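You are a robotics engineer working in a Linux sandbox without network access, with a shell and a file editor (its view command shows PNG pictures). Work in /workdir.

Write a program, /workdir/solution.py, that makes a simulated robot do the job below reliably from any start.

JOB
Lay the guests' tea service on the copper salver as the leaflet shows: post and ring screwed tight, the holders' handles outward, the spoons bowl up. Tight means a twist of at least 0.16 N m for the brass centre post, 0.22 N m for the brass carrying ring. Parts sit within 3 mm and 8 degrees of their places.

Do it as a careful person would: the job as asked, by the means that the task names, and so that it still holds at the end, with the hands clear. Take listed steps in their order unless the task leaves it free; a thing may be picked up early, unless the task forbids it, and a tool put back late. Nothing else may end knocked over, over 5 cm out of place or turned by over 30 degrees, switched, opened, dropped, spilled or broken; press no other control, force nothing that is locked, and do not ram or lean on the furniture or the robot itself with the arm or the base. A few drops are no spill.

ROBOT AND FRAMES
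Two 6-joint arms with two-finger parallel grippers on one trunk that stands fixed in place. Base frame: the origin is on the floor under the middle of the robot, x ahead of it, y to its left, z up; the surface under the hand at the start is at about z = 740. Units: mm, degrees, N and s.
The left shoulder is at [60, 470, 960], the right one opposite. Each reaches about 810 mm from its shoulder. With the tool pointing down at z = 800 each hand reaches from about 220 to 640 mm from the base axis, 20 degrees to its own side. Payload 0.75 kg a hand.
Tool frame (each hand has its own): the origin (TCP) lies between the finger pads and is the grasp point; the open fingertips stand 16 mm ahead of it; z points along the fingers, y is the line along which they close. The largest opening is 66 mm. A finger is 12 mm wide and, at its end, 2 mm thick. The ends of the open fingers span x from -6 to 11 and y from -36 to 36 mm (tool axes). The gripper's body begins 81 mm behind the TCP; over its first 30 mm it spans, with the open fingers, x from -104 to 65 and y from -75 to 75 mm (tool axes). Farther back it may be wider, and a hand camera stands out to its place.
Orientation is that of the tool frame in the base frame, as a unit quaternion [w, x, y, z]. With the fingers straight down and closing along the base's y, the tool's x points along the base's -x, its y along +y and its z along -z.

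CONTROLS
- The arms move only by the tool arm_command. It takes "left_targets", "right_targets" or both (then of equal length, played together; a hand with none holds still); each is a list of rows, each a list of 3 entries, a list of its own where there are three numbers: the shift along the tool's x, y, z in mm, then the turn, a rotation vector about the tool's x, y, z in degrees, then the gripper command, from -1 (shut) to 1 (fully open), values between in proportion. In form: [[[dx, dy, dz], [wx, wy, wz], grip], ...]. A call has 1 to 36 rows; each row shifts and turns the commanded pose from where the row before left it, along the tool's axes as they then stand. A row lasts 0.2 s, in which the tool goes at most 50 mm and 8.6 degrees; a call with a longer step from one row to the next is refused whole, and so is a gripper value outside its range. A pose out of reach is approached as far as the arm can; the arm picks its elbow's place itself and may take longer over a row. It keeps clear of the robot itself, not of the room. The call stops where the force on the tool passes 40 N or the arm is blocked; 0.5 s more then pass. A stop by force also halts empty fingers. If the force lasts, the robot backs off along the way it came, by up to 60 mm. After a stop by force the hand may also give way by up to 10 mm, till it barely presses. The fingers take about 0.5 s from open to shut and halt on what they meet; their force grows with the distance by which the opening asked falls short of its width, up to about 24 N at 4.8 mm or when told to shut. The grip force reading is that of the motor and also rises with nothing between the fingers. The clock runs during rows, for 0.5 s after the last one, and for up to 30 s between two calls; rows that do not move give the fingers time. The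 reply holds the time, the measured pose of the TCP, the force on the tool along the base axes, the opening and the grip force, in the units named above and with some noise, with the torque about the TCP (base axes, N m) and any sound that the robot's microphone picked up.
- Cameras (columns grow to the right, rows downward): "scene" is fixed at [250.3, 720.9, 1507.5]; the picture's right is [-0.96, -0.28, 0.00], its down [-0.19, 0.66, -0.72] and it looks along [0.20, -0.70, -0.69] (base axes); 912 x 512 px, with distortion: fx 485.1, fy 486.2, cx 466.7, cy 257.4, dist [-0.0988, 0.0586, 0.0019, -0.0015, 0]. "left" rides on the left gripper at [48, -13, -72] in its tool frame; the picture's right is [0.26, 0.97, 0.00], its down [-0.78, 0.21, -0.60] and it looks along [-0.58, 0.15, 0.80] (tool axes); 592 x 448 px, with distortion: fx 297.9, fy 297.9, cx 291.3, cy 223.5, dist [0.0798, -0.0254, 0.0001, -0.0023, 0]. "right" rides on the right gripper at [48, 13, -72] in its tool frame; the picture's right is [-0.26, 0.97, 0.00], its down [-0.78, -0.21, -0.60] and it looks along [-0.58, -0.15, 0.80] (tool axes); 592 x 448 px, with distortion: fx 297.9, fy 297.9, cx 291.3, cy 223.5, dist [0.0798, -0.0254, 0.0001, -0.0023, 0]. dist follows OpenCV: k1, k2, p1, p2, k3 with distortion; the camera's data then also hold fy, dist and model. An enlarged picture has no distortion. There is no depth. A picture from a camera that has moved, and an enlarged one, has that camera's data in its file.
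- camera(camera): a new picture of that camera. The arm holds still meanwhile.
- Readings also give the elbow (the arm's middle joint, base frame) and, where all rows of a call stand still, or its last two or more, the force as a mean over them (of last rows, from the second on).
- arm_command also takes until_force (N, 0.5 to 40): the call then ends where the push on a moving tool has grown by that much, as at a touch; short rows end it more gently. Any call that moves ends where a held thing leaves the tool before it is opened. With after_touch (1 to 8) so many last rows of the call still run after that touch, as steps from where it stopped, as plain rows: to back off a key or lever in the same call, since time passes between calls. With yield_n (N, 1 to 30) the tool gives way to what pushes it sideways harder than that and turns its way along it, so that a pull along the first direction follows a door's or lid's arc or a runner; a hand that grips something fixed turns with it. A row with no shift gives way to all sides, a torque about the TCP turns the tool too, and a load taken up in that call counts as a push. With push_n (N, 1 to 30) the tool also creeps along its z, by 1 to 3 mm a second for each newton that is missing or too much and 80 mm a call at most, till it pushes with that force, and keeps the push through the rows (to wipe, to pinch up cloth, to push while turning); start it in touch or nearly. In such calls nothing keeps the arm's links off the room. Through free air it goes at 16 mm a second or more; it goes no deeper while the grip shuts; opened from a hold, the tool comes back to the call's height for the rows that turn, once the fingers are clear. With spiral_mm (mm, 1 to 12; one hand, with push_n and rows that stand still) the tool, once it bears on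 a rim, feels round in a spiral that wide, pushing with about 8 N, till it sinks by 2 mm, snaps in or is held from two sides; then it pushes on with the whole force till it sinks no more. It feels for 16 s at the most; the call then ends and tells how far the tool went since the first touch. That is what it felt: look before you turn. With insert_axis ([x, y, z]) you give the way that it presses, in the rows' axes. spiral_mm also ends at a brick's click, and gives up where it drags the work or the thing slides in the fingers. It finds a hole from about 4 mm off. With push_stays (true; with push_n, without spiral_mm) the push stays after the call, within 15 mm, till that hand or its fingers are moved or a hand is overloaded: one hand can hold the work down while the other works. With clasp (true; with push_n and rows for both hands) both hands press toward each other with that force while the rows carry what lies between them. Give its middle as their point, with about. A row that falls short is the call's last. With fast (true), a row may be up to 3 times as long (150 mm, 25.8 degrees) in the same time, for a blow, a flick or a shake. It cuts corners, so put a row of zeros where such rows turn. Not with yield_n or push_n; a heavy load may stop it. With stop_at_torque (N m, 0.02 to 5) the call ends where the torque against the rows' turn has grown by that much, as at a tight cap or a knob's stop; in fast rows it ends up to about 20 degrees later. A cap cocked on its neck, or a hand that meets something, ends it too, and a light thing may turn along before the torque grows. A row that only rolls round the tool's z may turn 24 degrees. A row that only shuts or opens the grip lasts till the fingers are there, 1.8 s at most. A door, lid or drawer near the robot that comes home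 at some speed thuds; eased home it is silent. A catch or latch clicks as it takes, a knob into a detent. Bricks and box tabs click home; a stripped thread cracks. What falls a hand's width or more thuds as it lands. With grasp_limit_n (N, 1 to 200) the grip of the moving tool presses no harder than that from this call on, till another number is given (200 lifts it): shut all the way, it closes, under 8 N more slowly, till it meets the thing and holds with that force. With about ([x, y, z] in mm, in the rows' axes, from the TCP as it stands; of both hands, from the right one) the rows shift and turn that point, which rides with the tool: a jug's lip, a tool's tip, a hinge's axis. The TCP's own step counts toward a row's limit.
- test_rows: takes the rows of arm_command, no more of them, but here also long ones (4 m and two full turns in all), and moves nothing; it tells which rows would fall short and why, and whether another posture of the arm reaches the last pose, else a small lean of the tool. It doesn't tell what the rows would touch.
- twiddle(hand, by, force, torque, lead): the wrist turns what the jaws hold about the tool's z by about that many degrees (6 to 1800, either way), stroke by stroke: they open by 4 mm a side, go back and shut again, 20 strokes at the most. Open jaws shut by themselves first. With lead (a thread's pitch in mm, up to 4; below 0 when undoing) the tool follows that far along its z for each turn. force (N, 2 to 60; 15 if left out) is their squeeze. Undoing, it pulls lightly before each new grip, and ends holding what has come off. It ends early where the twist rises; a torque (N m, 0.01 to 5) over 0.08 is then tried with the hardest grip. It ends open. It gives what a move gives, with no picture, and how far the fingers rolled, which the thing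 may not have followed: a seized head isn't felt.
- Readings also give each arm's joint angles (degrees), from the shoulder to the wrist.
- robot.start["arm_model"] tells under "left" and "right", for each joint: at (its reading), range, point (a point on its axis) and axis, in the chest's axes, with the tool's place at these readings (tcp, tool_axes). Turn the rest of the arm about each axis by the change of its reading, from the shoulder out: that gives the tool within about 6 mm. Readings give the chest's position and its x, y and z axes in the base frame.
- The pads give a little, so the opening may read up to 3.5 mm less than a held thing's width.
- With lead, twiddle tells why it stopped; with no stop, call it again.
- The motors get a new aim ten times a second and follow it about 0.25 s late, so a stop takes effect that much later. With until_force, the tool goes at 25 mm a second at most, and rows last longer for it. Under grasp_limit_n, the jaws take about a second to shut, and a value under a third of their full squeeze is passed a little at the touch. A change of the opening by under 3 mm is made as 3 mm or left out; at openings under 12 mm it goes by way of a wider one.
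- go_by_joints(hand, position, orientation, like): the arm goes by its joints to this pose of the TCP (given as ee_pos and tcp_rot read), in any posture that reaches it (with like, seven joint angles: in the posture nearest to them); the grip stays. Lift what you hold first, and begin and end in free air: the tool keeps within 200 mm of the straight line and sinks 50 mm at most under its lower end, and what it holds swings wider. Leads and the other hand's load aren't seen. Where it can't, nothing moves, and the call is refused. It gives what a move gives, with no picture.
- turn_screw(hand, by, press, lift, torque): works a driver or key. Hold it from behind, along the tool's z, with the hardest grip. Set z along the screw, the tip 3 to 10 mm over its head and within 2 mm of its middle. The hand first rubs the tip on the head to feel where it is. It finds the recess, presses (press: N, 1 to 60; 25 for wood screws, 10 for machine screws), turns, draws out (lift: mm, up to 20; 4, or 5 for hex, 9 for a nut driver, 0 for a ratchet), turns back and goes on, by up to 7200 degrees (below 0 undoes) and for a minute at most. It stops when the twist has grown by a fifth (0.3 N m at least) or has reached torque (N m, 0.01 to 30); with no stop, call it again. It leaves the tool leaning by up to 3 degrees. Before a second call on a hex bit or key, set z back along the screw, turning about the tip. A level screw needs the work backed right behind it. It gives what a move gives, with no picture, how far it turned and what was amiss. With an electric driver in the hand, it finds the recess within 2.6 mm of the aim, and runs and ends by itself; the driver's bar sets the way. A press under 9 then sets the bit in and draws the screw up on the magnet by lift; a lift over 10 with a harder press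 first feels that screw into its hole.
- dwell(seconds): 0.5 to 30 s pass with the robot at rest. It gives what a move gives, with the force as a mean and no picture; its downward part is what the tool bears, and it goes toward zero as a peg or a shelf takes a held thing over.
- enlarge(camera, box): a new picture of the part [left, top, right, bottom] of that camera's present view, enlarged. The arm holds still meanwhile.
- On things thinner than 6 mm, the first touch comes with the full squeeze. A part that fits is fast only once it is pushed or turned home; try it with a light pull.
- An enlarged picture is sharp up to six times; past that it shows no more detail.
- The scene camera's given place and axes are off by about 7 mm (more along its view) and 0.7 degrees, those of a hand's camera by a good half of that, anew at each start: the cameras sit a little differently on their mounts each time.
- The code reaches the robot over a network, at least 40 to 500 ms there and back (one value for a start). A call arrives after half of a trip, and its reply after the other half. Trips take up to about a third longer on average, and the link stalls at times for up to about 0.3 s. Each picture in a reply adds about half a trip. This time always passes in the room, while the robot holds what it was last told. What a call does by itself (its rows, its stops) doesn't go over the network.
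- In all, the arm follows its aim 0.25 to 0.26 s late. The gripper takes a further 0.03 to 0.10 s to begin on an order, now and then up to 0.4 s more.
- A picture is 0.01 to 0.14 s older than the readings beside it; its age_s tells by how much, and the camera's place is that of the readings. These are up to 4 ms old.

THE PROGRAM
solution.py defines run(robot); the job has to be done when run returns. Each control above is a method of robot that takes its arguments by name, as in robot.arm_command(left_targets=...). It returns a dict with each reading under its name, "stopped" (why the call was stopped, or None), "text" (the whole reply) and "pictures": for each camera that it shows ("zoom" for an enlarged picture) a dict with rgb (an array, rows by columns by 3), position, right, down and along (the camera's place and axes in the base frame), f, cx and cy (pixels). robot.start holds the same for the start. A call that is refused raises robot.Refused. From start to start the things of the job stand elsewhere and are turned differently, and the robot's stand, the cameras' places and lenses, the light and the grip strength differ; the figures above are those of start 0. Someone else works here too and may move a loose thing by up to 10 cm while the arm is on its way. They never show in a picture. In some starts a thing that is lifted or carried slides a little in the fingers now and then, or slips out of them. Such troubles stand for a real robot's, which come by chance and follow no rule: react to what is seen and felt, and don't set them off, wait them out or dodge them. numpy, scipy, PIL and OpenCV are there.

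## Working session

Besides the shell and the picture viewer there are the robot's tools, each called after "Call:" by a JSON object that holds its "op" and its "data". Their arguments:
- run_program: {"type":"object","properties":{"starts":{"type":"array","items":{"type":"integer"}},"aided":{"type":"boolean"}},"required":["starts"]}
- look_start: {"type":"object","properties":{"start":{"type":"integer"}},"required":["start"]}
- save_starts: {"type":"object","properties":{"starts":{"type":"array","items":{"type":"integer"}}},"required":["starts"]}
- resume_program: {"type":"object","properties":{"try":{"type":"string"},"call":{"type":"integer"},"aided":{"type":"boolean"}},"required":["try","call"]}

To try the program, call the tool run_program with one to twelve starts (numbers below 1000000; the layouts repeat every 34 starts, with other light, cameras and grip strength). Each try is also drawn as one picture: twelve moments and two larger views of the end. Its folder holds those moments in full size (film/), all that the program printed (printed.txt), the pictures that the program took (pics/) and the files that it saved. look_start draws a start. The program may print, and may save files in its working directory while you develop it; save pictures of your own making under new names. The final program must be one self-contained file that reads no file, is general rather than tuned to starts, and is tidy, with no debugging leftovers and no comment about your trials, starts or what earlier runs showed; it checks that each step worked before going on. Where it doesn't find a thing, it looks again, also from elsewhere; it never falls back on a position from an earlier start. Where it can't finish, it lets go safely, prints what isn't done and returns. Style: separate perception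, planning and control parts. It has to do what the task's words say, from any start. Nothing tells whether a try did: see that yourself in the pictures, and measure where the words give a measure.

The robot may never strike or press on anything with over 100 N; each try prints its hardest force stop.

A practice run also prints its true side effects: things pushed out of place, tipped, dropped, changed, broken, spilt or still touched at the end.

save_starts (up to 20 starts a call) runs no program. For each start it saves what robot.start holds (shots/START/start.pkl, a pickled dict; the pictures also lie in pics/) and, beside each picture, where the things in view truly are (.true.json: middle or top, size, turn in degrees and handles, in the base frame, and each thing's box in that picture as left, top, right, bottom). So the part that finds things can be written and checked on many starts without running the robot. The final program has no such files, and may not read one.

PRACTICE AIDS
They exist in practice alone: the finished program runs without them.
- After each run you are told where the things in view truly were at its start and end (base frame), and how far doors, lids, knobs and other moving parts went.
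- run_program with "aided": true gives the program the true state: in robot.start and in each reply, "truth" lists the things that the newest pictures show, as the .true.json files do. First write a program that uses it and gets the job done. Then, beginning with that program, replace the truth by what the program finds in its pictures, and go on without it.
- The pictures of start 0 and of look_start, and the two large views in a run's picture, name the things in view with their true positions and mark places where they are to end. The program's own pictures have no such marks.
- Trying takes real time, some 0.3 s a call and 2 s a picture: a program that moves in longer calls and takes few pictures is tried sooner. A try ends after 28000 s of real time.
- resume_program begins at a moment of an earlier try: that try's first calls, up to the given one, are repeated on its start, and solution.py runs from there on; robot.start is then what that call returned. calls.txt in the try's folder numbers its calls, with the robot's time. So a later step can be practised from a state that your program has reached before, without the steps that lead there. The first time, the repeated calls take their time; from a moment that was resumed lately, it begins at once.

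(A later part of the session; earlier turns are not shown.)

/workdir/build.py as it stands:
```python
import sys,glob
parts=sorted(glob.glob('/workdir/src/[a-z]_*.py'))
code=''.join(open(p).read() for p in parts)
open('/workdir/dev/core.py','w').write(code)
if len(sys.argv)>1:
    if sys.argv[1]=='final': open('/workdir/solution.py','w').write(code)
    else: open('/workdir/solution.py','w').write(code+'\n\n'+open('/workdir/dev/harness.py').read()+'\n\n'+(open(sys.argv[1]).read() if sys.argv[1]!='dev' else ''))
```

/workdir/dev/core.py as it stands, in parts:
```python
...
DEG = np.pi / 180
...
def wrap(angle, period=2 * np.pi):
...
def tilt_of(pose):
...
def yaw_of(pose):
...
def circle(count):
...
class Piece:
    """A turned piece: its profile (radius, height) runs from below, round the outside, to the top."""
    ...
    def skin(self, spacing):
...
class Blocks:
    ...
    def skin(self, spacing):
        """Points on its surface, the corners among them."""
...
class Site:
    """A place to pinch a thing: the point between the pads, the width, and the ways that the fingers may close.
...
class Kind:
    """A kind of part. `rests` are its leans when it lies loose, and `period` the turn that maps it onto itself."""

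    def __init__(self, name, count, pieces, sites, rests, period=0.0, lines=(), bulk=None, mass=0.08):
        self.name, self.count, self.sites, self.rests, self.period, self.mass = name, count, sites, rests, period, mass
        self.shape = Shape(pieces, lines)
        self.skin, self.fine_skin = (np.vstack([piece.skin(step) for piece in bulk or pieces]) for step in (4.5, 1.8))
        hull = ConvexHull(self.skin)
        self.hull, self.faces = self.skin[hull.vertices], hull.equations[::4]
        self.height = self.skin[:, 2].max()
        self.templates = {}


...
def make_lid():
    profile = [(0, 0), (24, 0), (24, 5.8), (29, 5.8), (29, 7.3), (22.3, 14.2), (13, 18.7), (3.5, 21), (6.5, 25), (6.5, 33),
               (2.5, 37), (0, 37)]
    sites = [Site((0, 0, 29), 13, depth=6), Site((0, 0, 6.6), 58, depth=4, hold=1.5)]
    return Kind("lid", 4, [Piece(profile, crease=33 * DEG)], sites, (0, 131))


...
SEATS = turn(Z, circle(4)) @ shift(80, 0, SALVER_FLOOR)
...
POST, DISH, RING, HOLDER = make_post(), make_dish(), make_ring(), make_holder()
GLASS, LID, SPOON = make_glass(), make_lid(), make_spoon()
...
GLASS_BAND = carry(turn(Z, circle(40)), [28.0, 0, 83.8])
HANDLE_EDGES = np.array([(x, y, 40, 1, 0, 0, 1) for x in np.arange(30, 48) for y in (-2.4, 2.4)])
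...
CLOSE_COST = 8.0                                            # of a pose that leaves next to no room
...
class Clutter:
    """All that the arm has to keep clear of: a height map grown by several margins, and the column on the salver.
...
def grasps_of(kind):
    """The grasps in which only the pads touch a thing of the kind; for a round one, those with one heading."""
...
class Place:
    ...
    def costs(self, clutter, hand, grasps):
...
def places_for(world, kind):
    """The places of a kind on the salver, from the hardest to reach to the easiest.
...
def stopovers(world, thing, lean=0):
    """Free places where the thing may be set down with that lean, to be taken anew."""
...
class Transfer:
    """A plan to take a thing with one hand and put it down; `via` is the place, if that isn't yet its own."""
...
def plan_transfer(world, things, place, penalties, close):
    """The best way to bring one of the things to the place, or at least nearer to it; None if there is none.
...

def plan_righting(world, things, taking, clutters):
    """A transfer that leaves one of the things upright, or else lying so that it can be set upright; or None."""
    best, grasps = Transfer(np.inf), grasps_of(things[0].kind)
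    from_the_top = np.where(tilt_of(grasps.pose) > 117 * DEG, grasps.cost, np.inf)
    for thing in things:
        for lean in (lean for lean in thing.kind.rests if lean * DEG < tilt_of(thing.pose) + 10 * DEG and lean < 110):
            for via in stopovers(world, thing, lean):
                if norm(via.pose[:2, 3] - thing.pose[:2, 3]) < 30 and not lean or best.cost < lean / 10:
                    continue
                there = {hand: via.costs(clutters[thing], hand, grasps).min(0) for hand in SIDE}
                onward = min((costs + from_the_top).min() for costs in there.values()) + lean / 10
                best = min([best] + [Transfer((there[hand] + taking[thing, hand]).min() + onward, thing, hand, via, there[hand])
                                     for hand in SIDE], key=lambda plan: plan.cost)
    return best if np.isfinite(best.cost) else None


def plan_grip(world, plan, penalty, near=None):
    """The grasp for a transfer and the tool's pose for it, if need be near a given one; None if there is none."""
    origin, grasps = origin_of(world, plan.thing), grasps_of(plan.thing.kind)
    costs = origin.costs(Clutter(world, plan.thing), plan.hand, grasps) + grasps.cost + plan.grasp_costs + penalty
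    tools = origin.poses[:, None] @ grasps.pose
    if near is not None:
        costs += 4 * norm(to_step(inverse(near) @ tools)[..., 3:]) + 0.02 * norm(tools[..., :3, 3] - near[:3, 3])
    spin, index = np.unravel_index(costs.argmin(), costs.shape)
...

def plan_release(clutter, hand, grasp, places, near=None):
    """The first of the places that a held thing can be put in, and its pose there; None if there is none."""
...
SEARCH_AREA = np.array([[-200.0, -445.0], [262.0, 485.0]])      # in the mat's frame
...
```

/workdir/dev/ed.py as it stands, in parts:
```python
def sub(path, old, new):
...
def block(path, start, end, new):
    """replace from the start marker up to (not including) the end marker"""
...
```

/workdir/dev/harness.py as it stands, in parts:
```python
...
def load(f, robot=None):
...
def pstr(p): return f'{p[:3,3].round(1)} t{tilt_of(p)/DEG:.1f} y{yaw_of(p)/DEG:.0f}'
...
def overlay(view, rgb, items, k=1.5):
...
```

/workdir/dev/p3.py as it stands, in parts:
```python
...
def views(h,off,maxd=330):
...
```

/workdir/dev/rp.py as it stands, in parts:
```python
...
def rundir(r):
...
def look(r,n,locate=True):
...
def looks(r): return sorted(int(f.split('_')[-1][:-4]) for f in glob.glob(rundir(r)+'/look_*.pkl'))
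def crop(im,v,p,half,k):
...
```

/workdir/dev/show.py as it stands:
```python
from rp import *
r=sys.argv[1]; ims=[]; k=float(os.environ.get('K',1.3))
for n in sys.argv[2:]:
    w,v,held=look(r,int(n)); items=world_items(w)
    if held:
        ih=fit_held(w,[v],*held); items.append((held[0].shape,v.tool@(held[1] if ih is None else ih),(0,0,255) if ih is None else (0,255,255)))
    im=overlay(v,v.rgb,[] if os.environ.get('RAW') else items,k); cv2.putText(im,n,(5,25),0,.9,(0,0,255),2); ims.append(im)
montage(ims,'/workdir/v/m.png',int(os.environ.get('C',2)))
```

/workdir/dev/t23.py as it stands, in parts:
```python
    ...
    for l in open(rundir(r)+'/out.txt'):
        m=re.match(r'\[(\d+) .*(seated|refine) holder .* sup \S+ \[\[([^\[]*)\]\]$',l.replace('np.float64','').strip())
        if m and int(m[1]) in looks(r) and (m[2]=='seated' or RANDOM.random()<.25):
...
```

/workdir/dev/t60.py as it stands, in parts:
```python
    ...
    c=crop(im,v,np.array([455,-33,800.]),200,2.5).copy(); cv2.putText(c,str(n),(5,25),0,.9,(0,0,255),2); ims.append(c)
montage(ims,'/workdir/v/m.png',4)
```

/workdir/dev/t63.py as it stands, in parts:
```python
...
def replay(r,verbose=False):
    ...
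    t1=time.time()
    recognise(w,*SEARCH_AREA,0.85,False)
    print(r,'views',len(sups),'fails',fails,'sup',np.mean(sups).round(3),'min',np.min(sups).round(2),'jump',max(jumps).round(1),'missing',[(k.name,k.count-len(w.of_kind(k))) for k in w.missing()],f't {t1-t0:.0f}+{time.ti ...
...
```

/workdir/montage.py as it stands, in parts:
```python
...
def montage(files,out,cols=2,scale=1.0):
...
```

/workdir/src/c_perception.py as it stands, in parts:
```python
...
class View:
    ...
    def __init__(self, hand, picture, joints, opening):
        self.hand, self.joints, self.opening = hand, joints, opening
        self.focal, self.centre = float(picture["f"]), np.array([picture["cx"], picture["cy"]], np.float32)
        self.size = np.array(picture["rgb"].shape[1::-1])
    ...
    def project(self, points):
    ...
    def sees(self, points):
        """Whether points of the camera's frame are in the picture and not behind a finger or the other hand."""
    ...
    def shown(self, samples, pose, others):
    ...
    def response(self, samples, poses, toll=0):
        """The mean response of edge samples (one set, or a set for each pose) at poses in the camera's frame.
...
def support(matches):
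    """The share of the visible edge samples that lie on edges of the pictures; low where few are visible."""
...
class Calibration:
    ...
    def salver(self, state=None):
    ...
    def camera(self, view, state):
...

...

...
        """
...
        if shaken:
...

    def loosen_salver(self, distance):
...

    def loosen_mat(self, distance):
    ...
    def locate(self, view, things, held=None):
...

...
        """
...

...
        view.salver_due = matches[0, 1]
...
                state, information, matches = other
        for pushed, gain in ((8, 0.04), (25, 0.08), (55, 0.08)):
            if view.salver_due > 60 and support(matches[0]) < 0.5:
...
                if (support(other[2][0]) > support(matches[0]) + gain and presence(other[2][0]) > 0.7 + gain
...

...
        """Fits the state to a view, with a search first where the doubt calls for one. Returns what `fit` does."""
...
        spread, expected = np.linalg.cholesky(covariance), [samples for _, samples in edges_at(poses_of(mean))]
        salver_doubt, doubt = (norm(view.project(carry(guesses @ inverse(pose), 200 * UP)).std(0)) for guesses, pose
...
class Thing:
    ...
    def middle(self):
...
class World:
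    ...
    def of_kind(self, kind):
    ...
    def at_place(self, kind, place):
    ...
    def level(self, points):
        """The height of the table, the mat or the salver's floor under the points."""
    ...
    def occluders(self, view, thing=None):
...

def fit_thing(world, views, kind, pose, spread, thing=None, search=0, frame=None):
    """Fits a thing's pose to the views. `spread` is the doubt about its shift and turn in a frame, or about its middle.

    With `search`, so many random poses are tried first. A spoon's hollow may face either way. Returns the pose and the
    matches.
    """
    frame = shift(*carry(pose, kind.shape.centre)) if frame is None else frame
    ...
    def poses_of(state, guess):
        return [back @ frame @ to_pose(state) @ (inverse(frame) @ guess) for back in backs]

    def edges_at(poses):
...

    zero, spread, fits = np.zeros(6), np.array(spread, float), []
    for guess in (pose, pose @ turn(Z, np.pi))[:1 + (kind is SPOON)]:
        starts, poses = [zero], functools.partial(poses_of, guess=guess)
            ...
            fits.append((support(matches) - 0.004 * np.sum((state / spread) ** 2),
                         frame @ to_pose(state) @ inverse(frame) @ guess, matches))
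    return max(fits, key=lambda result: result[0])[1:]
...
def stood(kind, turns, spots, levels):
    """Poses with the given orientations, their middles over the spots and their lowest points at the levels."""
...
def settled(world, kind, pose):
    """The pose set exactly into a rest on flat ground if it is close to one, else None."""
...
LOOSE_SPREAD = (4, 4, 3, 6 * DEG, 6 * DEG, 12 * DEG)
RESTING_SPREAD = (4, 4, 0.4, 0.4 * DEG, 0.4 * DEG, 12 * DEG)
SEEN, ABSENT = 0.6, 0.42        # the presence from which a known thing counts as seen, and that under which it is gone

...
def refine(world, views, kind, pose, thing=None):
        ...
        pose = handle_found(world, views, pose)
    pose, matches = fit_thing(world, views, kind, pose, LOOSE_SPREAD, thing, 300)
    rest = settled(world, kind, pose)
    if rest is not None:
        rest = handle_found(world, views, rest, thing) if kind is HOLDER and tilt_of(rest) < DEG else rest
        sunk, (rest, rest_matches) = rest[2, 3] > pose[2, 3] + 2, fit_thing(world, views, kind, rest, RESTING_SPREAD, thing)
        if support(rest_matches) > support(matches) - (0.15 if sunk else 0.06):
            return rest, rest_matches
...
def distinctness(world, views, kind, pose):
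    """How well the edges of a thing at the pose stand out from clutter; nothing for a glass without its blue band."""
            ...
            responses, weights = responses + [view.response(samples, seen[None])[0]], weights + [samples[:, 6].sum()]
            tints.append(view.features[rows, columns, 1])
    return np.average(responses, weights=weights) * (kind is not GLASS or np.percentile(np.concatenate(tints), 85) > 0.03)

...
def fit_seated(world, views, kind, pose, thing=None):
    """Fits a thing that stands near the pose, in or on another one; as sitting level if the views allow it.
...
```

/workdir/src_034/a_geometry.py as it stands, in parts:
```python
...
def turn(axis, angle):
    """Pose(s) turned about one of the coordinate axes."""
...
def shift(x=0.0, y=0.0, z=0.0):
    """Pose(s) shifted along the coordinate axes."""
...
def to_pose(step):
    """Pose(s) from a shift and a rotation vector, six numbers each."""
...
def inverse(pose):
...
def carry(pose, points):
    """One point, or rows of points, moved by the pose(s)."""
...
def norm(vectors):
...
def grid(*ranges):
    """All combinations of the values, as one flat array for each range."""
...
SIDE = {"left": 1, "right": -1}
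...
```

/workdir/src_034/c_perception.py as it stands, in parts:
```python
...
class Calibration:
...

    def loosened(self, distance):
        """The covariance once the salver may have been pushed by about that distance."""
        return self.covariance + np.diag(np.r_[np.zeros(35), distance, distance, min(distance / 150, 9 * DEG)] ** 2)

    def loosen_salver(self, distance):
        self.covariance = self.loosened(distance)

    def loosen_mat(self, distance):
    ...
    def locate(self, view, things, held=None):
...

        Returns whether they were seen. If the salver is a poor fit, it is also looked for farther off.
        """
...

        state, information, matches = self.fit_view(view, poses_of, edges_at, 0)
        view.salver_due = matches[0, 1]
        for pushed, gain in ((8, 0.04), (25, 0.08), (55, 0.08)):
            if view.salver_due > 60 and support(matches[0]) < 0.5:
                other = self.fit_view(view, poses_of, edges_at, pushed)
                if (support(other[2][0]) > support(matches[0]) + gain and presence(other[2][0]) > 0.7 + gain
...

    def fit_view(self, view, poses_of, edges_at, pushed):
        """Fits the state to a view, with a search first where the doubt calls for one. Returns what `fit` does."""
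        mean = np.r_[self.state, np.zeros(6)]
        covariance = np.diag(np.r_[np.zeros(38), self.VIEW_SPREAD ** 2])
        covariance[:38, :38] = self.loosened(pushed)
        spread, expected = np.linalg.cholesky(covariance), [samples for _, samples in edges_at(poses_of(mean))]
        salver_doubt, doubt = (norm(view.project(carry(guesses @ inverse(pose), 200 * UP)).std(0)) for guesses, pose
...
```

```bash
cd /workdir/dev && cat > _e.py <<'E'
from ed import *
sub('c', '''    def loosened(self, distance):
        """The covariance once the salver may have been pushed by about that distance."""
        return self.covariance + np.diag(np.r_[np.zeros(35), distance, distance, min(distance / 150, 9 * DEG)] ** 2)

    def loosen_salver(self, distance):
        self.covariance = self.loosened(distance)
''', '''    def doubts(self, pushed=0.0, shaken=None):
        """The spreads to add to the state's, followed by those of a single view.

        They are wider where the salver may have been `pushed` so far, or where the arm of a `shaken` hand is mistrusted.
        """
        spreads = np.r_[np.zeros(35), pushed, pushed, min(pushed / 150, 9 * DEG), self.VIEW_SPREAD * (2 if shaken else 1)]
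        if shaken:
            spreads[self.ARM[shaken]:][:10] = 0.2 * self.ARM_SPREAD[:10]
        return spreads

    def loosen_salver(self, distance):
        self.covariance = self.covariance + np.diag(self.doubts(distance)[:38] ** 2)
''')
sub('c', '''        Returns whether they were seen. If the salver is a poor fit, it is also looked for farther off.''',
 '''        Returns whether they were seen. Where the fit is poor, the arm is mistrusted, and then the salver's place.''')
sub('c', '''        state, information, matches = self.fit_view(view, poses_of, edges_at, 0)
        view.salver_due = matches[0, 1]
''', '''        state, information, matches = self.fit_view(view, poses_of, edges_at, self.doubts())
        view.salver_due = matches[0, 1]
        if support(matches) < 0.68 and matches[:, 1].sum() > 80:
            other = self.fit_view(view, poses_of, edges_at, self.doubts(shaken=view.hand))
            if support(other[2]) > support(matches) + 0.03:
                state, information, matches = other
''')
sub('c', "other = self.fit_view(view, poses_of, edges_at, pushed)", "other = self.fit_view(view, poses_of, edges_at, self.doubts(pushed))")
sub('c', '''    def fit_view(self, view, poses_of, edges_at, pushed):''', '''    def fit_view(self, view, poses_of, edges_at, doubts):''')
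sub('c', '''        mean = np.r_[self.state, np.zeros(6)]
        covariance = np.diag(np.r_[np.zeros(38), self.VIEW_SPREAD ** 2])
        covariance[:38, :38] = self.loosened(pushed)
''', '''        mean, covariance = np.r_[self.state, np.zeros(6)], np.pad(self.covariance, (0, 6)) + np.diag(doubts ** 2)
''')
E
python3 _e.py; cd .. && python3 build.py && cd dev && (python3 t63.py 034_start46 034_start47 034_start48 034_start49 034_start50 > /tmp/n1.txt &  python3 t63.py 034_start51 032_start40 032_start41 032_start42 032_start43 032_start44 > /tmp/n2.txt; wait); cat /tmp/n1.txt /tmp/n2.txt
```

```text
034_start46 views 18 fails 0 sup 0.812 min 0.67 jump 4.3 missing [] t 6+23
034_start47 views 16 fails 0 sup 0.678 min 0.53 jump 1.2 missing [('glass', 1)] t 7+20
034_start48 views 20 fails 0 sup 0.76 min 0.62 jump 1.0 missing [] t 9+23
034_start49 views 20 fails 0 sup 0.762 min 0.58 jump 0.7 missing [('glass', 1)] t 7+30
034_start50 views 19 fails 1 sup 0.808 min 0.7 jump 0.5 missing [] t 5+16
034_start51 views 17 fails 0 sup 0.789 min 0.7 jump 0.8 missing [] t 5+13
032_start40 views 18 fails 0 sup 0.662 min 0.49 jump 1.1 missing [('ring', 1)] t 10+18
032_start41 views 17 fails 0 sup 0.825 min 0.65 jump 1.0 missing [] t 5+20
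032_start42 views 19 fails 0 sup 0.772 min 0.66 jump 0.7 missing [] t 6+12
032_start43 views 18 fails 0 sup 0.79 min 0.58 jump 0.8 missing [] t 6+11
032_start44 views 20 fails 0 sup 0.736 min 0.56 jump 1.1 missing [] t 8+20
```

```bash
cd /workdir/dev && cat > _e.py <<'E'
from ed import *
sub('c', '''def fit_thing(world, views, kind, pose, spread, thing=None, search=0, frame=None):
    """Fits a thing's pose to the views. `spread` is the doubt about its shift and turn in a frame, or about its middle.

    With `search`, so many random poses are tried first. A spoon's hollow may face either way. Returns the pose and the
    matches.
    """''', '''def fit_thing(world, views, kind, pose, spread, thing=None, search=0, frame=None, slack=0.0):
    """Fits a thing's pose to the views. `spread` is the doubt about its shift and turn in a frame, or about its middle.

    With `search`, so many random poses are tried first; with `slack`, each camera may be that far off to the sides.
    A spoon's hollow may face either way. Returns the pose and the matches.
    """''')
sub('c', '''        return [back @ frame @ to_pose(state) @ (inverse(frame) @ guess) for back in backs]
''', '''        moved = frame @ to_pose(state[..., :6]) @ (inverse(frame) @ guess)
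        return [shift(*state[..., 6 + 2 * i:8 + 2 * i].T) @ back @ moved for i, back in enumerate(backs)]
''')
sub('c', '''    zero, spread, fits = np.zeros(6), np.array(spread, float), []
''', '''    spread = np.r_[spread, np.full(2 * len(views) * bool(slack), slack)]
    zero, fits = np.zeros(len(spread)), []
''')
sub('c', '''                         frame @ to_pose(state) @ inverse(frame) @ guess, matches))''', '''                         frame @ to_pose(state[:6]) @ inverse(frame) @ guess, matches))''')
sub('c', '''    pose, matches = fit_thing(world, views, kind, pose, LOOSE_SPREAD, thing, 300)
    rest = settled(world, kind, pose)
''', '''    slack = VIEW_SLACK * (len(views) > 1)
    pose, matches = fit_thing(world, views, kind, pose, LOOSE_SPREAD, thing, 300, slack=slack)
    rest = settled(world, kind, pose)
''')
sub('c', '''        sunk, (rest, rest_matches) = rest[2, 3] > pose[2, 3] + 2, fit_thing(world, views, kind, rest, RESTING_SPREAD, thing)
''', '''        sunk = rest[2, 3] > pose[2, 3] + 2
        rest, rest_matches = fit_thing(world, views, kind, rest, RESTING_SPREAD, thing, slack=slack)
''')
sub('c', '''SEEN, ABSENT = 0.6, 0.42 ''', '''VIEW_SLACK = 1.0                # by how much the views of a survey disagree
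SEEN, ABSENT = 0.6, 0.42 ''')
E
python3 _e.py; cd .. && python3 build.py && grep -n "^def shift" -A10 src/a_geometry.py && cd dev && cat > t64.py <<'E'
# merits of true/false candidates in the first scan, for several slacks
import t63
from t63 import *
import rp
G=rp.__dict__
def go(r):
    got={}
    def rec(w,*a): got['w']=w
    t63.recognise=rec; so=sys.stdout; sys.stdout=open(os.devnull,'w'); t63.replay(r); sys.stdout=so
    w=got['w']
    for slack in (0,1.0,1.6):
        G['VIEW_SLACK']=slack; w.things=[]
        for v in w.views: v.maps=None
        rows=[]; of=G['refine']
        def rf(world,views,kind,pose,thing=None):
            p,m=of(world,views,kind,pose,thing); rows.append((kind,p,support(m),distinctness(world,views,kind,p))); return p,m
        G['refine']=rf; G['recognise'](w,*SEARCH_AREA,0.85,False); G['refine']=of
        T=[(k.name,round(s+d,2)) for k,p,s,d in rows if any(t.pose is p for t in w.things)]
        F=sorted([(round(s+d,2),k.name,round(s,2)) for k,p,s,d in rows if not any(norm(carry(p,k.shape.centre)-t.middle)<25 for t in w.things)])[-3:]
        print(r,slack,'found',len(T),'low',sorted(T,key=lambda x:x[1])[:3],'rest',F,flush=True)
for r in sys.argv[1:]: go(r)
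E
(python3 t64.py 034_start47 034_start48 034_start49 > /tmp/n1.txt &  python3 t64.py 032_start40 032_start42 032_start44 > /tmp/n2.txt; wait); cat /tmp/n1.txt /tmp/n2.txt | sed 's/np.float64//g; s/np.float32//g'
```

```text
37:def shift(x=0.0, y=0.0, z=0.0):
38-    """Pose(s) shifted along the coordinate axes."""
39-    offset = np.stack(np.broadcast_arrays(x, y, z), -1)
40-    pose = np.tile(np.eye(4), offset.shape[:-1] + (1, 1))
41-    pose[..., :3, 3] = offset
42-    return pose
43-
44-
45-def to_pose(step):
46-    """Pose(s) from a shift and a rotation vector, six numbers each."""
47-    step = np.asarray(step, float)
034_start47 0 found 14 low [('glass', (0.91)), ('holder', (0.92)), ('dish', (0.92))] rest [((0.36), 'glass', (0.36)), ((0.6), 'ring', (0.38)), ((0.77), 'glass', (0.41))]
034_start47 1.0 found 15 low [('holder', (0.92)), ('glass', (0.95)), ('dish', (0.98))] rest [((0.37), 'glass', (0.37)), ((0.38), 'glass', (0.38)), ((0.63), 'ring', (0.41))]
034_start47 1.6 found 15 low [('glass', (0.95)), ('dish', (0.98)), ('glass', (0.99))] rest [((0.37), 'glass', (0.37)), ((0.37), 'glass', (0.37)), ((0.63), 'ring', (0.41))]
034_start48 0 found 15 low [('dish', (0.98)), ('glass', (1.09)), ('holder', (1.13))] rest []
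034_start48 1.0 found 14 low [('dish', (1.04)), ('glass', (1.14)), ('holder', (1.16))] rest [((0.46), 'glass', (0.46)), ((0.49), 'glass', (0.49)), ((0.7), 'glass', (0.7))]
034_start48 1.6 found 14 low [('dish', (1.04)), ('glass', (1.13)), ('holder', (1.16))] rest [((0.48), 'glass', (0.48)), ((0.49), 'glass', (0.49)), ((0.7), 'glass', (0.7))]
034_start49 0 found 14 low [('post', (1.0)), ('dish', (1.05)), ('lid', (1.1))] rest [((0.3), 'glass', (0.3)), ((0.32), 'glass', (0.32)), ((0.4), 'glass', (0.4))]
034_start49 1.0 found 14 low [('post', (1.02)), ('dish', (1.06)), ('holder', (1.14))] rest [((0.33), 'glass', (0.33)), ((0.34), 'glass', (0.34)), ((0.41), 'glass', (0.41))]
034_start49 1.6 found 14 low [('post', (1.04)), ('dish', (1.06)), ('holder', (1.16))] rest [((0.32), 'glass', (0.32)), ((0.33), 'glass', (0.33)), ((0.42), 'glass', (0.42))]
032_start40 0 found 14 low [('lid', (0.94)), ('glass', (0.95)), ('dish', (0.98))] rest [((0.84), 'ring', (0.46))]
032_start40 1.0 found 14 low [('dish', (1.03)), ('lid', (1.05)), ('glass', (1.07))] rest [((0.83), 'ring', (0.45))]
032_start40 1.6 found 14 low [('dish', (1.06)), ('lid', (1.06)), ('holder', (1.07))] rest [((0.84), 'ring', (0.46))]
032_start42 0 found 15 low [('holder', (1.09)), ('glass', (1.12)), ('holder', (1.17))] rest []
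032_start42 1.0 found 15 low [('glass', (1.13)), ('holder', (1.14)), ('holder', (1.18))] rest []
032_start42 1.6 found 15 low [('glass', (1.13)), ('holder', (1.15)), ('holder', (1.18))] rest []
032_start44 0 found 15 low [('ring', (0.93)), ('dish', (1.0)), ('post', (1.0))] rest [((0.33), 'glass', (0.33)), ((0.37), 'glass', (0.37)), ((0.44), 'glass', (0.44))]
032_start44 1.0 found 15 low [('ring', (0.94)), ('dish', (1.05)), ('post', (1.05))] rest [((0.41), 'glass', (0.41)), ((0.46), 'glass', (0.46)), ((0.58), 'glass', (0.58))]
032_start44 1.6 found 15 low [('ring', (0.92)), ('dish', (1.01)), ('post', (1.04))] rest [((0.42), 'glass', (0.42)), ((0.53), 'glass', (0.53)), ((0.53), 'glass', (0.53))]
```

```bash
cd /workdir/dev && cat > t65.py <<'E'
import t63
from t63 import *
import rp
G=rp.__dict__
r=sys.argv[1]; got={}
t63.recognise=lambda w,*a: got.update(w=w); t63.replay(r); w=got['w']
rows=[]; of=G['refine']
def rf(world,views,kind,pose,thing=None):
    p,m=of(world,views,kind,pose,thing); rows.append((kind,p,support(m),distinctness(world,views,kind,p))); return p,m
G['refine']=rf; G['recognise'](w,*SEARCH_AREA,0.85,False)
ims=[]
for k,p,s,d in rows:
    if k is GLASS:
        c=carry(p,k.shape.centre); print(c.round(),round(tilt_of(p)/DEG),round(s,2),round(d,2),any(t.pose is p for t in w.things))
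        if not any(norm(c-t.middle)<25 for t in w.things) and s>0.38 and len(ims)<8:
            vs=sorted((v for v in w.views if v.sees(carry(inverse(v.camera)@p,k.skin[::10])).mean()>0.5),key=lambda v:norm(v.camera[:3,3]-c))[:4]
            for v in vs:
                band=carry(inverse(v.camera)@p,GLASS_BAND); cc,rr=v.project(band[v.sees(band)]).round().astype(int).T; print('   ',v.call,np.percentile(v.features[rr,cc,1],[50,85,95]) if len(cc) else None)
                ims.append(crop(overlay(v,v.rgb,[(k.shape,p,(0,255,0))],2.5),v,c,200,2.5).copy())
if ims: montage(ims,'/workdir/v/m.png',4)
E
python3 t65.py 034_start48
```

```text
034_start48 views 20 fails 0 sup 0.76 min 0.62 jump 1.0 missing [('post', 1), ('dish', 1), ('ring', 1), ('holder', 4), ('glass', 4), ('lid', 4), ('spoon', 4)] t 8+0
[532. 388. 795.] 0 0.77 0.49 True
[446. 388. 795.] 0 0.68 0.46 True
[618. 389. 795.] 0 0.73 0.47 True
[318. 475. 783.] 0 0.69 0.0 False
    23 [-0.24 -0.04  0.04]
    17 [-0.11 -0.05  0.03]
    7 [-0.16  0.05  0.13]
    5 [-0.09  0.2   0.25]
[318. 474. 783.] 0 0.6 0.0 False
    23 [-0.24 -0.11 -0.07]
    17 [-0.09 -0.03  0.05]
    7 [-0.17  0.11  0.18]
    5 [-0.08  0.2   0.26]
[307. 373. 776.] 101 0.47 0.0 False
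[ 311. -150.  774.] 101 0.35 0.0 False
[307. 354. 772.] 100 0.46 0.0 False
[ 311. -121.  775.] 101 0.44 0.0 False
[307. 378. 773.] 101 0.46 0.0 False
```

View /workdir/v/m.png

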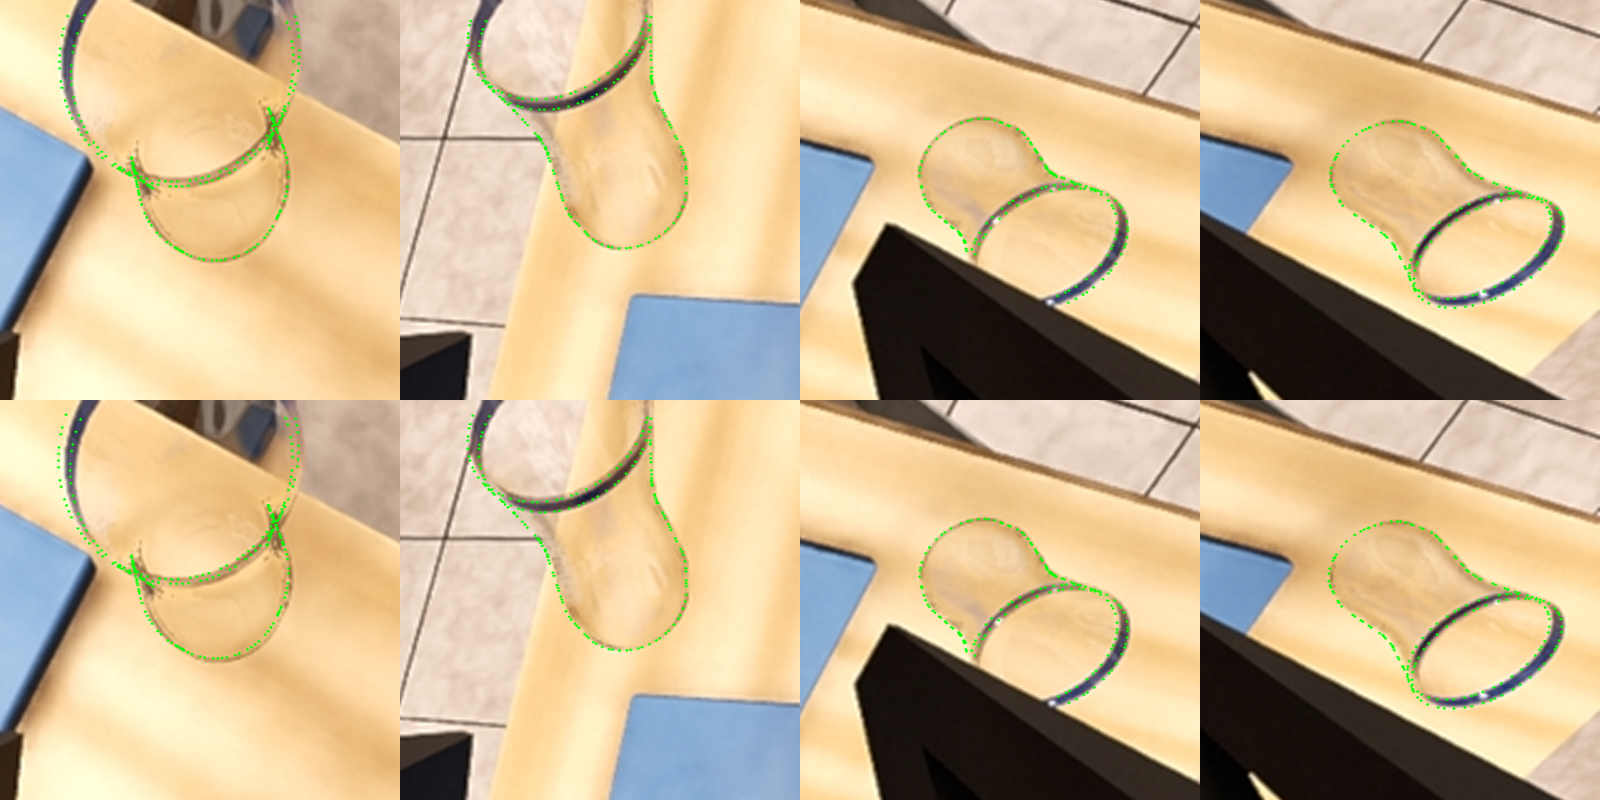

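```bash
cd /workdir/dev && cat > _e.py <<'E'
from ed import *
sub('c', '''            tints.append(view.features[rows, columns, 1])
    return np.average(responses, weights=weights) * (kind is not GLASS or np.percentile(np.concatenate(tints), 85) > 0.03)''',
'''            tints.append(np.max([view.features[rows + i, columns + j, 1] for i, j in zip(*grid(*[np.arange(-1, 2)] * 2))], 0))
    return np.average(responses, weights=weights) * (kind is not GLASS or np.percentile(np.concatenate(tints), 88) > 0.03)''')
# toppling lid
sub('b', '''    """A kind of part. `rests` are its leans when it lies loose, and `period` the turn that maps it onto itself."""

    def __init__(self, name, count, pieces, sites, rests, period=0.0, lines=(), bulk=None, mass=0.08):
        self.name, self.count, self.sites, self.rests, self.period, self.mass = name, count, sites, rests, period, mass
''', '''    """A kind of part. `rests` are its leans when it lies loose, and `period` the turn that maps it onto itself.

    From a lean of `rights_from` it still comes upright by itself.
    """

    def __init__(self, name, count, pieces, sites, rests, period=0.0, lines=(), bulk=None, mass=0.08, rights_from=0):
        self.name, self.count, self.sites, self.rests, self.period, self.mass = name, count, sites, rests, period, mass
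        self.rights_from = rights_from
''')
sub('b', '''    sites = [Site((0, 0, 29), 13, depth=6), Site((0, 0, 6.6), 58, depth=4, hold=1.5)]
    return Kind("lid", 4, [Piece(profile, crease=33 * DEG)], sites, (0, 131))''',
'''    sites = [Site((0, 0, 29), 13, depth=6), Site((0, 0, 6.6), 58, depth=4, hold=1.5), Site((0, 0, 6.6), 58, depth=9, hold=1.2)]
    return Kind("lid", 4, [Piece(profile, crease=33 * DEG)], sites, (0, 131), rights_from=50)''')
block('d', 'def plan_righting(', 'def plan_grip(', '''def plan_righting(world, things, taking, clutters):
    """A transfer that leaves one of the things upright, or else lying so that it can be set upright; or None."""
    kind = things[0].kind
    best, grasps = Transfer(np.inf), grasps_of(kind)
    from_the_top = np.where(tilt_of(grasps.pose) > (117 - kind.rights_from) * DEG, grasps.cost, np.inf)
    for thing in things:
        for lean in sorted({kind.rights_from, *kind.rests}):
            for via in stopovers(world, thing, lean) if lean < min(tilt_of(thing.pose) / DEG + 10, 140) else ():
                if norm(via.pose[:2, 3] - thing.pose[:2, 3]) < 30 and not lean or best.cost < lean / 10:
                    continue
                there = {hand: via.costs(clutters[thing], hand, grasps).min(0) for hand in SIDE}
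                onward = min((costs + from_the_top).min() for costs in there.values()) + lean / 10
                best = min([best] + [Transfer((there[hand] + taking[thing, hand]).min() + onward, thing, hand, via, there[hand])
                                     for hand in SIDE], key=lambda plan: plan.cost)
    return best if np.isfinite(best.cost) else None


''')
E
python3 _e.py; cd .. && python3 build.py && grep -n "^def grid" -A5 src/a_geometry.py; cd dev; cat > t66.py <<'E'
from rp import *
job,_=load('/workdir/runs/034_start51/state_757.pkl',None)
w=job.world
lid=[t for t in w.of_kind(LID) if t.place is None][0]
print(pstr(lid.pose),lid.middle,lid.pose[:3,2])
def plan():
    t0=time.time(); pl=[p for p in places_for(w,LID) if not w.at_place(LID,p.name)][0]
    for close in (np.inf,CLOSE_COST):
        r=plan_transfer(w,[lid],pl,{},close)
        if r: break
    if r is None: print('  None',round(time.time()-t0,1)); return
    g=plan_grip(w,r,0); G=grasps_of(LID)[g[0]]
    rel=plan_release(Clutter(w,lid),r.hand,G,[r.via or pl])
    print('  ',r.hand,round(r.cost,1),r.via and pstr(r.via.pose),'w',G.width,'take',g[1][:3,2],'leave',rel and (rel[1]@G.pose)[:3,2],round(time.time()-t0,1))
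plan()
for xy in ((300,-150),(480,-150),(230,-260),(450,-290)):
    for h in (0,90,180,270):
        sp=np.array([[*xy,0.]]); lid.pose=stood(LID,(turn(Z,h*DEG)@turn(X,131*DEG))[None],sp,w.level(sp))[0,0]; print(xy,h,end=''); plan()
E
timeout 500 python3 t66.py
```

```text
102:def grid(*ranges):
103-    """All combinations of the values, as one flat array for each range."""
104-    return [axis.ravel() for axis in np.meshgrid(*ranges, indexing="ij")]
105-
106-
107-def circle(count):
[ 193.1 -228.8  766.4] t131.0 y-96 [ 179.14 -228.33  754.24] [-0.75  0.03 -0.66]
   right 37.6 [327.8 -77.8 778.6] t131.0 y-120 w 58 take [-0.52  0.06 -0.85] leave [-0.45  0.26 -0.86] 13.5
(300, -150) 0   right 7.8 [328.  -77.9 770.4] t50.0 y-120 w 58 take [-0.26  0.63 -0.73] leave [-0.56  0.32 -0.77] 11.2
(300, -150) 90   right 7.3 [328.  -77.9 770.4] t50.0 y-120 w 58 take [-0.66  0.   -0.75] leave [-0.56  0.32 -0.77] 11.3
(300, -150) 180   left 5.5 None w 58 take [-0.   -0.82 -0.57] leave [-0.6  -0.76 -0.24] 0.9
(300, -150) 270   right 17.3 [255.8 -39.6 778.6] t131.0 y60 w 58 take [ 0.39 -0.   -0.92] leave [-0.34  0.2  -0.92] 12.6
(480, -150) 0   right 10.1 [303.5 -63.8 770.4] t50.0 y60 w 13 take [ 0.    0.66 -0.75] leave [ 0.56 -0.32 -0.77] 11.8
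(480, -150) 90   right 17.6 [303.7 -63.9 778.6] t131.0 y60 w 58 take [ 0.22  0.   -0.97] leave [ 0.19 -0.11 -0.97] 12.9
(480, -150) 180   right 19.1 [303.7 -63.9 778.6] t131.0 y60 w 58 take [-0.15  0.54 -0.83] leave [ 0.45 -0.26 -0.86] 13.1
(480, -150) 270   right 7.4 [328.  -77.9 770.4] t50.0 y-120 w 58 take [ 0.66 -0.   -0.75] leave [-0.56  0.32 -0.77] 13.3
(230, -260) 0   right 25.9 [255.8 -39.6 778.6] t131.0 y60 w 58 take [-0.25  0.37 -0.9 ] leave [-0.34  0.2  -0.92] 14.5
(230, -260) 90   right 7.5 [328.  -77.9 770.4] t50.0 y-120 w 58 take [-0.66  0.   -0.75] leave [-0.56  0.32 -0.77] 12.9
(230, -260) 180   right 8.9 [280.2 -53.6 770.4] t50.0 y-120 w 58 take [-0.48 -0.31 -0.82] leave [-0.73  0.42 -0.53] 12.5
(230, -260) 270   right 17.8 [255.8 -39.6 778.6] t131.0 y60 w 58 take [ 0.09 -0.   -1.  ] leave [-0.08  0.04 -1.  ] 14.3
(450, -290) 0   right 7.3 [328.  -77.9 770.4] t50.0 y-120 w 58 take [ 0.    0.66 -0.75] leave [-0.56  0.32 -0.77] 11.7
(450, -290) 90   right 7.8 [ 279.8 -113.6  770.4] t50.0 y-120 w 58 take [-0.39  0.   -0.92] leave [-0.73  0.42 -0.53] 12.5
(450, -290) 180   right 7.3 [328.  -77.9 770.4] t50.0 y-120 w 58 take [-0.   -0.66 -0.75] leave [-0.56  0.32 -0.77] 13.2
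(450, -290) 270   right 8.5 [ 279.8 -113.6  770.4] t50.0 y-120 w 58 take [ 0.39 -0.   -0.92] leave [-0.73  0.42 -0.53] 12.7
```

```bash
cd /workdir/dev && cat > t67.py <<'E'
from rp import *
for r,n in (('034_start48',514),('034_start48',518),('034_start48',521),('034_start48',541),('034_start49',563),('034_start49',567)):
    w,v,held=look(r,n)
    t=min(w.of_kind(HOLDER),key=lambda t:norm(t.pose[:2,3]-([538,95] if '48' in r else [516,104])))
    pose=shift(*t.pose[:3,3])@turn(Z,(2 if '48' in r else -85)*DEG); spins=wrap(circle(72))
    R=v.response(HANDLE_EDGES,inverse(v.camera)@pose@turn(Z,spins)); near=abs(spins)<21*DEG
    print(r,n,'shown',len(v.shown(HANDLE_EDGES,inverse(v.camera)@pose,w.occluders(v,t)))/len(HANDLE_EDGES),'near',R[near].max().round(2),round(spins[near][R[near].argmax()]/DEG),'far',R[~near].max().round(2),round(spins[~near][R[~near].argmax()]/DEG))
E
python3 t67.py; K=1.3 C=2 python3 show.py 034_start48 514 518
```

```text
034_start48 514 shown 1.0 near 0.31 0 far 0.24 -155
034_start48 518 shown 1.0 near 0.49 0 far 0.32 -80
034_start48 521 shown 0.19444444444444445 near 0.07 0 far 0.31 165
034_start48 541 shown 1.0 near 0.3 5 far 0.18 175
034_start49 563 shown 1.0 near 0.51 0 far 0.28 -155
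034_start49 567 shown 1.0 near 0.44 0 far 0.16 160
```

View /workdir/v/m.png

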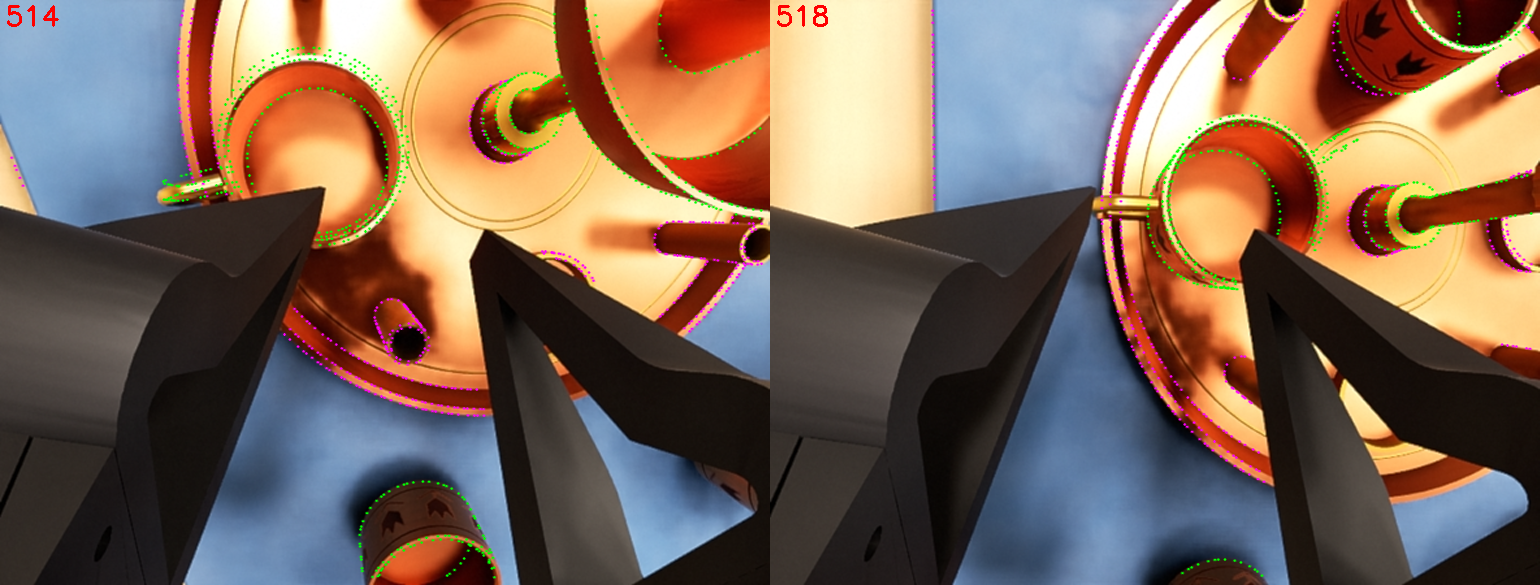

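```bash
cd /workdir/dev && for s in 46 48 49 50 51; do echo == $s; grep -E "PLACE holder" ../runs/034_start$s/out.txt | sed -E 's/ [0-9]+s [0-9]+c//; s/PLACE holder//; s/off.*tilt [0-9.]+//' | tr '\n' ';'; echo; done
cat > t68.py <<'E'
from rp import *
import re
TR={46:[-2,0,0,6],48:[-2,0,-1,1],49:[0,1,0,0],50:[0,0,-1,-1],51:[0,-1,-1,0]}
for s,tr in TR.items():
    r=f'034_start{s}'; txt=open(rundir(r)+'/out.txt').read(); L=set(looks(r))
    ev={}
    for m in re.finditer(r'\[(\d+) [^\]]*\] LOWER short.*?\[(\d+) [^\]]*\] PLACE (\w+) (\w+)',txt,re.S):
        if m[3]=='holder' and m[4]!='None': ev[int(m[4])]=int(m[2])
    for seat,n in ev.items():
        w,v,held=look(r,n); S=w.calibration.salver()@SEATS[seat]
        t=min(w.of_kind(HOLDER),key=lambda t:norm(t.pose[:3,3]-S[:3,3]))
        y=lambda p: round(yaw_of(inverse(S)@p)/DEG,1)
        a=[fit_seated(w,[v],HOLDER,t.pose,t)[0] for _ in range(3)]
        spins=np.arange(-20,20.1,0.5)*DEG
        R=v.response(HANDLE_EDGES,inverse(v.camera)@a[0]@turn(Z,spins)); 
        print(s,seat,n,'true',tr[seat],'hand',y(t.pose),'fit',[y(p) for p in a],'handle',y(a[0]@turn(Z,spins[R.argmax()])),R.max().round(2),'shown',round(len(v.shown(HANDLE_EDGES,inverse(v.camera)@a[0],w.occluders(v,t)))/len(HANDLE_EDGES),2))
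E
python3 t68.py | sed 's/np.float64//g'
```

```text
== 46
[439]  0  yaw 1;[465]  3  yaw 1;[493]  1  yaw -1;[522]  2  yaw 1;[542]  0  yaw -0;[542]  3  yaw 5;[542]  1  yaw -1;[542]  2  yaw -0;[1104]  0  yaw -1;[1104]  3  yaw 5;[1104]  1  yaw -1;[1104]  2  yaw -0;
== 48
[485]  3  yaw -0;[514]  None  yaw -148;[573]  None  yaw 57;[597]  0  yaw -1;[624]  1  yaw 0;[654]  2  yaw -1;[674]  3  yaw 2;[674]  0  yaw -1;[674]  1  yaw -0;[674]  2  yaw -1;[1242]  3  yaw 2;[1242]  0  yaw -3;[1242]  1  yaw 1;[1242]  2  yaw -1;
== 49
[539]  0  yaw -0;[563]  None  yaw -8;[593]  3  yaw -1;[619]  1  yaw 1;[646]  2  yaw -0;[662]  0  yaw 1;[662]  3  yaw -0;[662]  1  yaw 1;[662]  2  yaw -1;[1341]  0  yaw -0;[1341]  3  yaw -0;[1341]  1  yaw 1;[1341]  2  yaw -1;
== 50
[423]  0  yaw 0;[450]  3  yaw -0;[479]  1  yaw 0;[504]  2  yaw 0;[521]  0  yaw -0;[521]  3  yaw -0;[521]  1  yaw -0;[521]  2  yaw -1;[1035]  3  yaw 1;[1035]  1  yaw 0;[1035]  2  yaw -0;
== 51
[433]  3  yaw 1;[464]  0  yaw 0;[501]  2  yaw -0;[531]  1  yaw 0;[553]  3  yaw 0;[553]  0  yaw 1;[553]  2  yaw -0;[553]  1  yaw 0;
```

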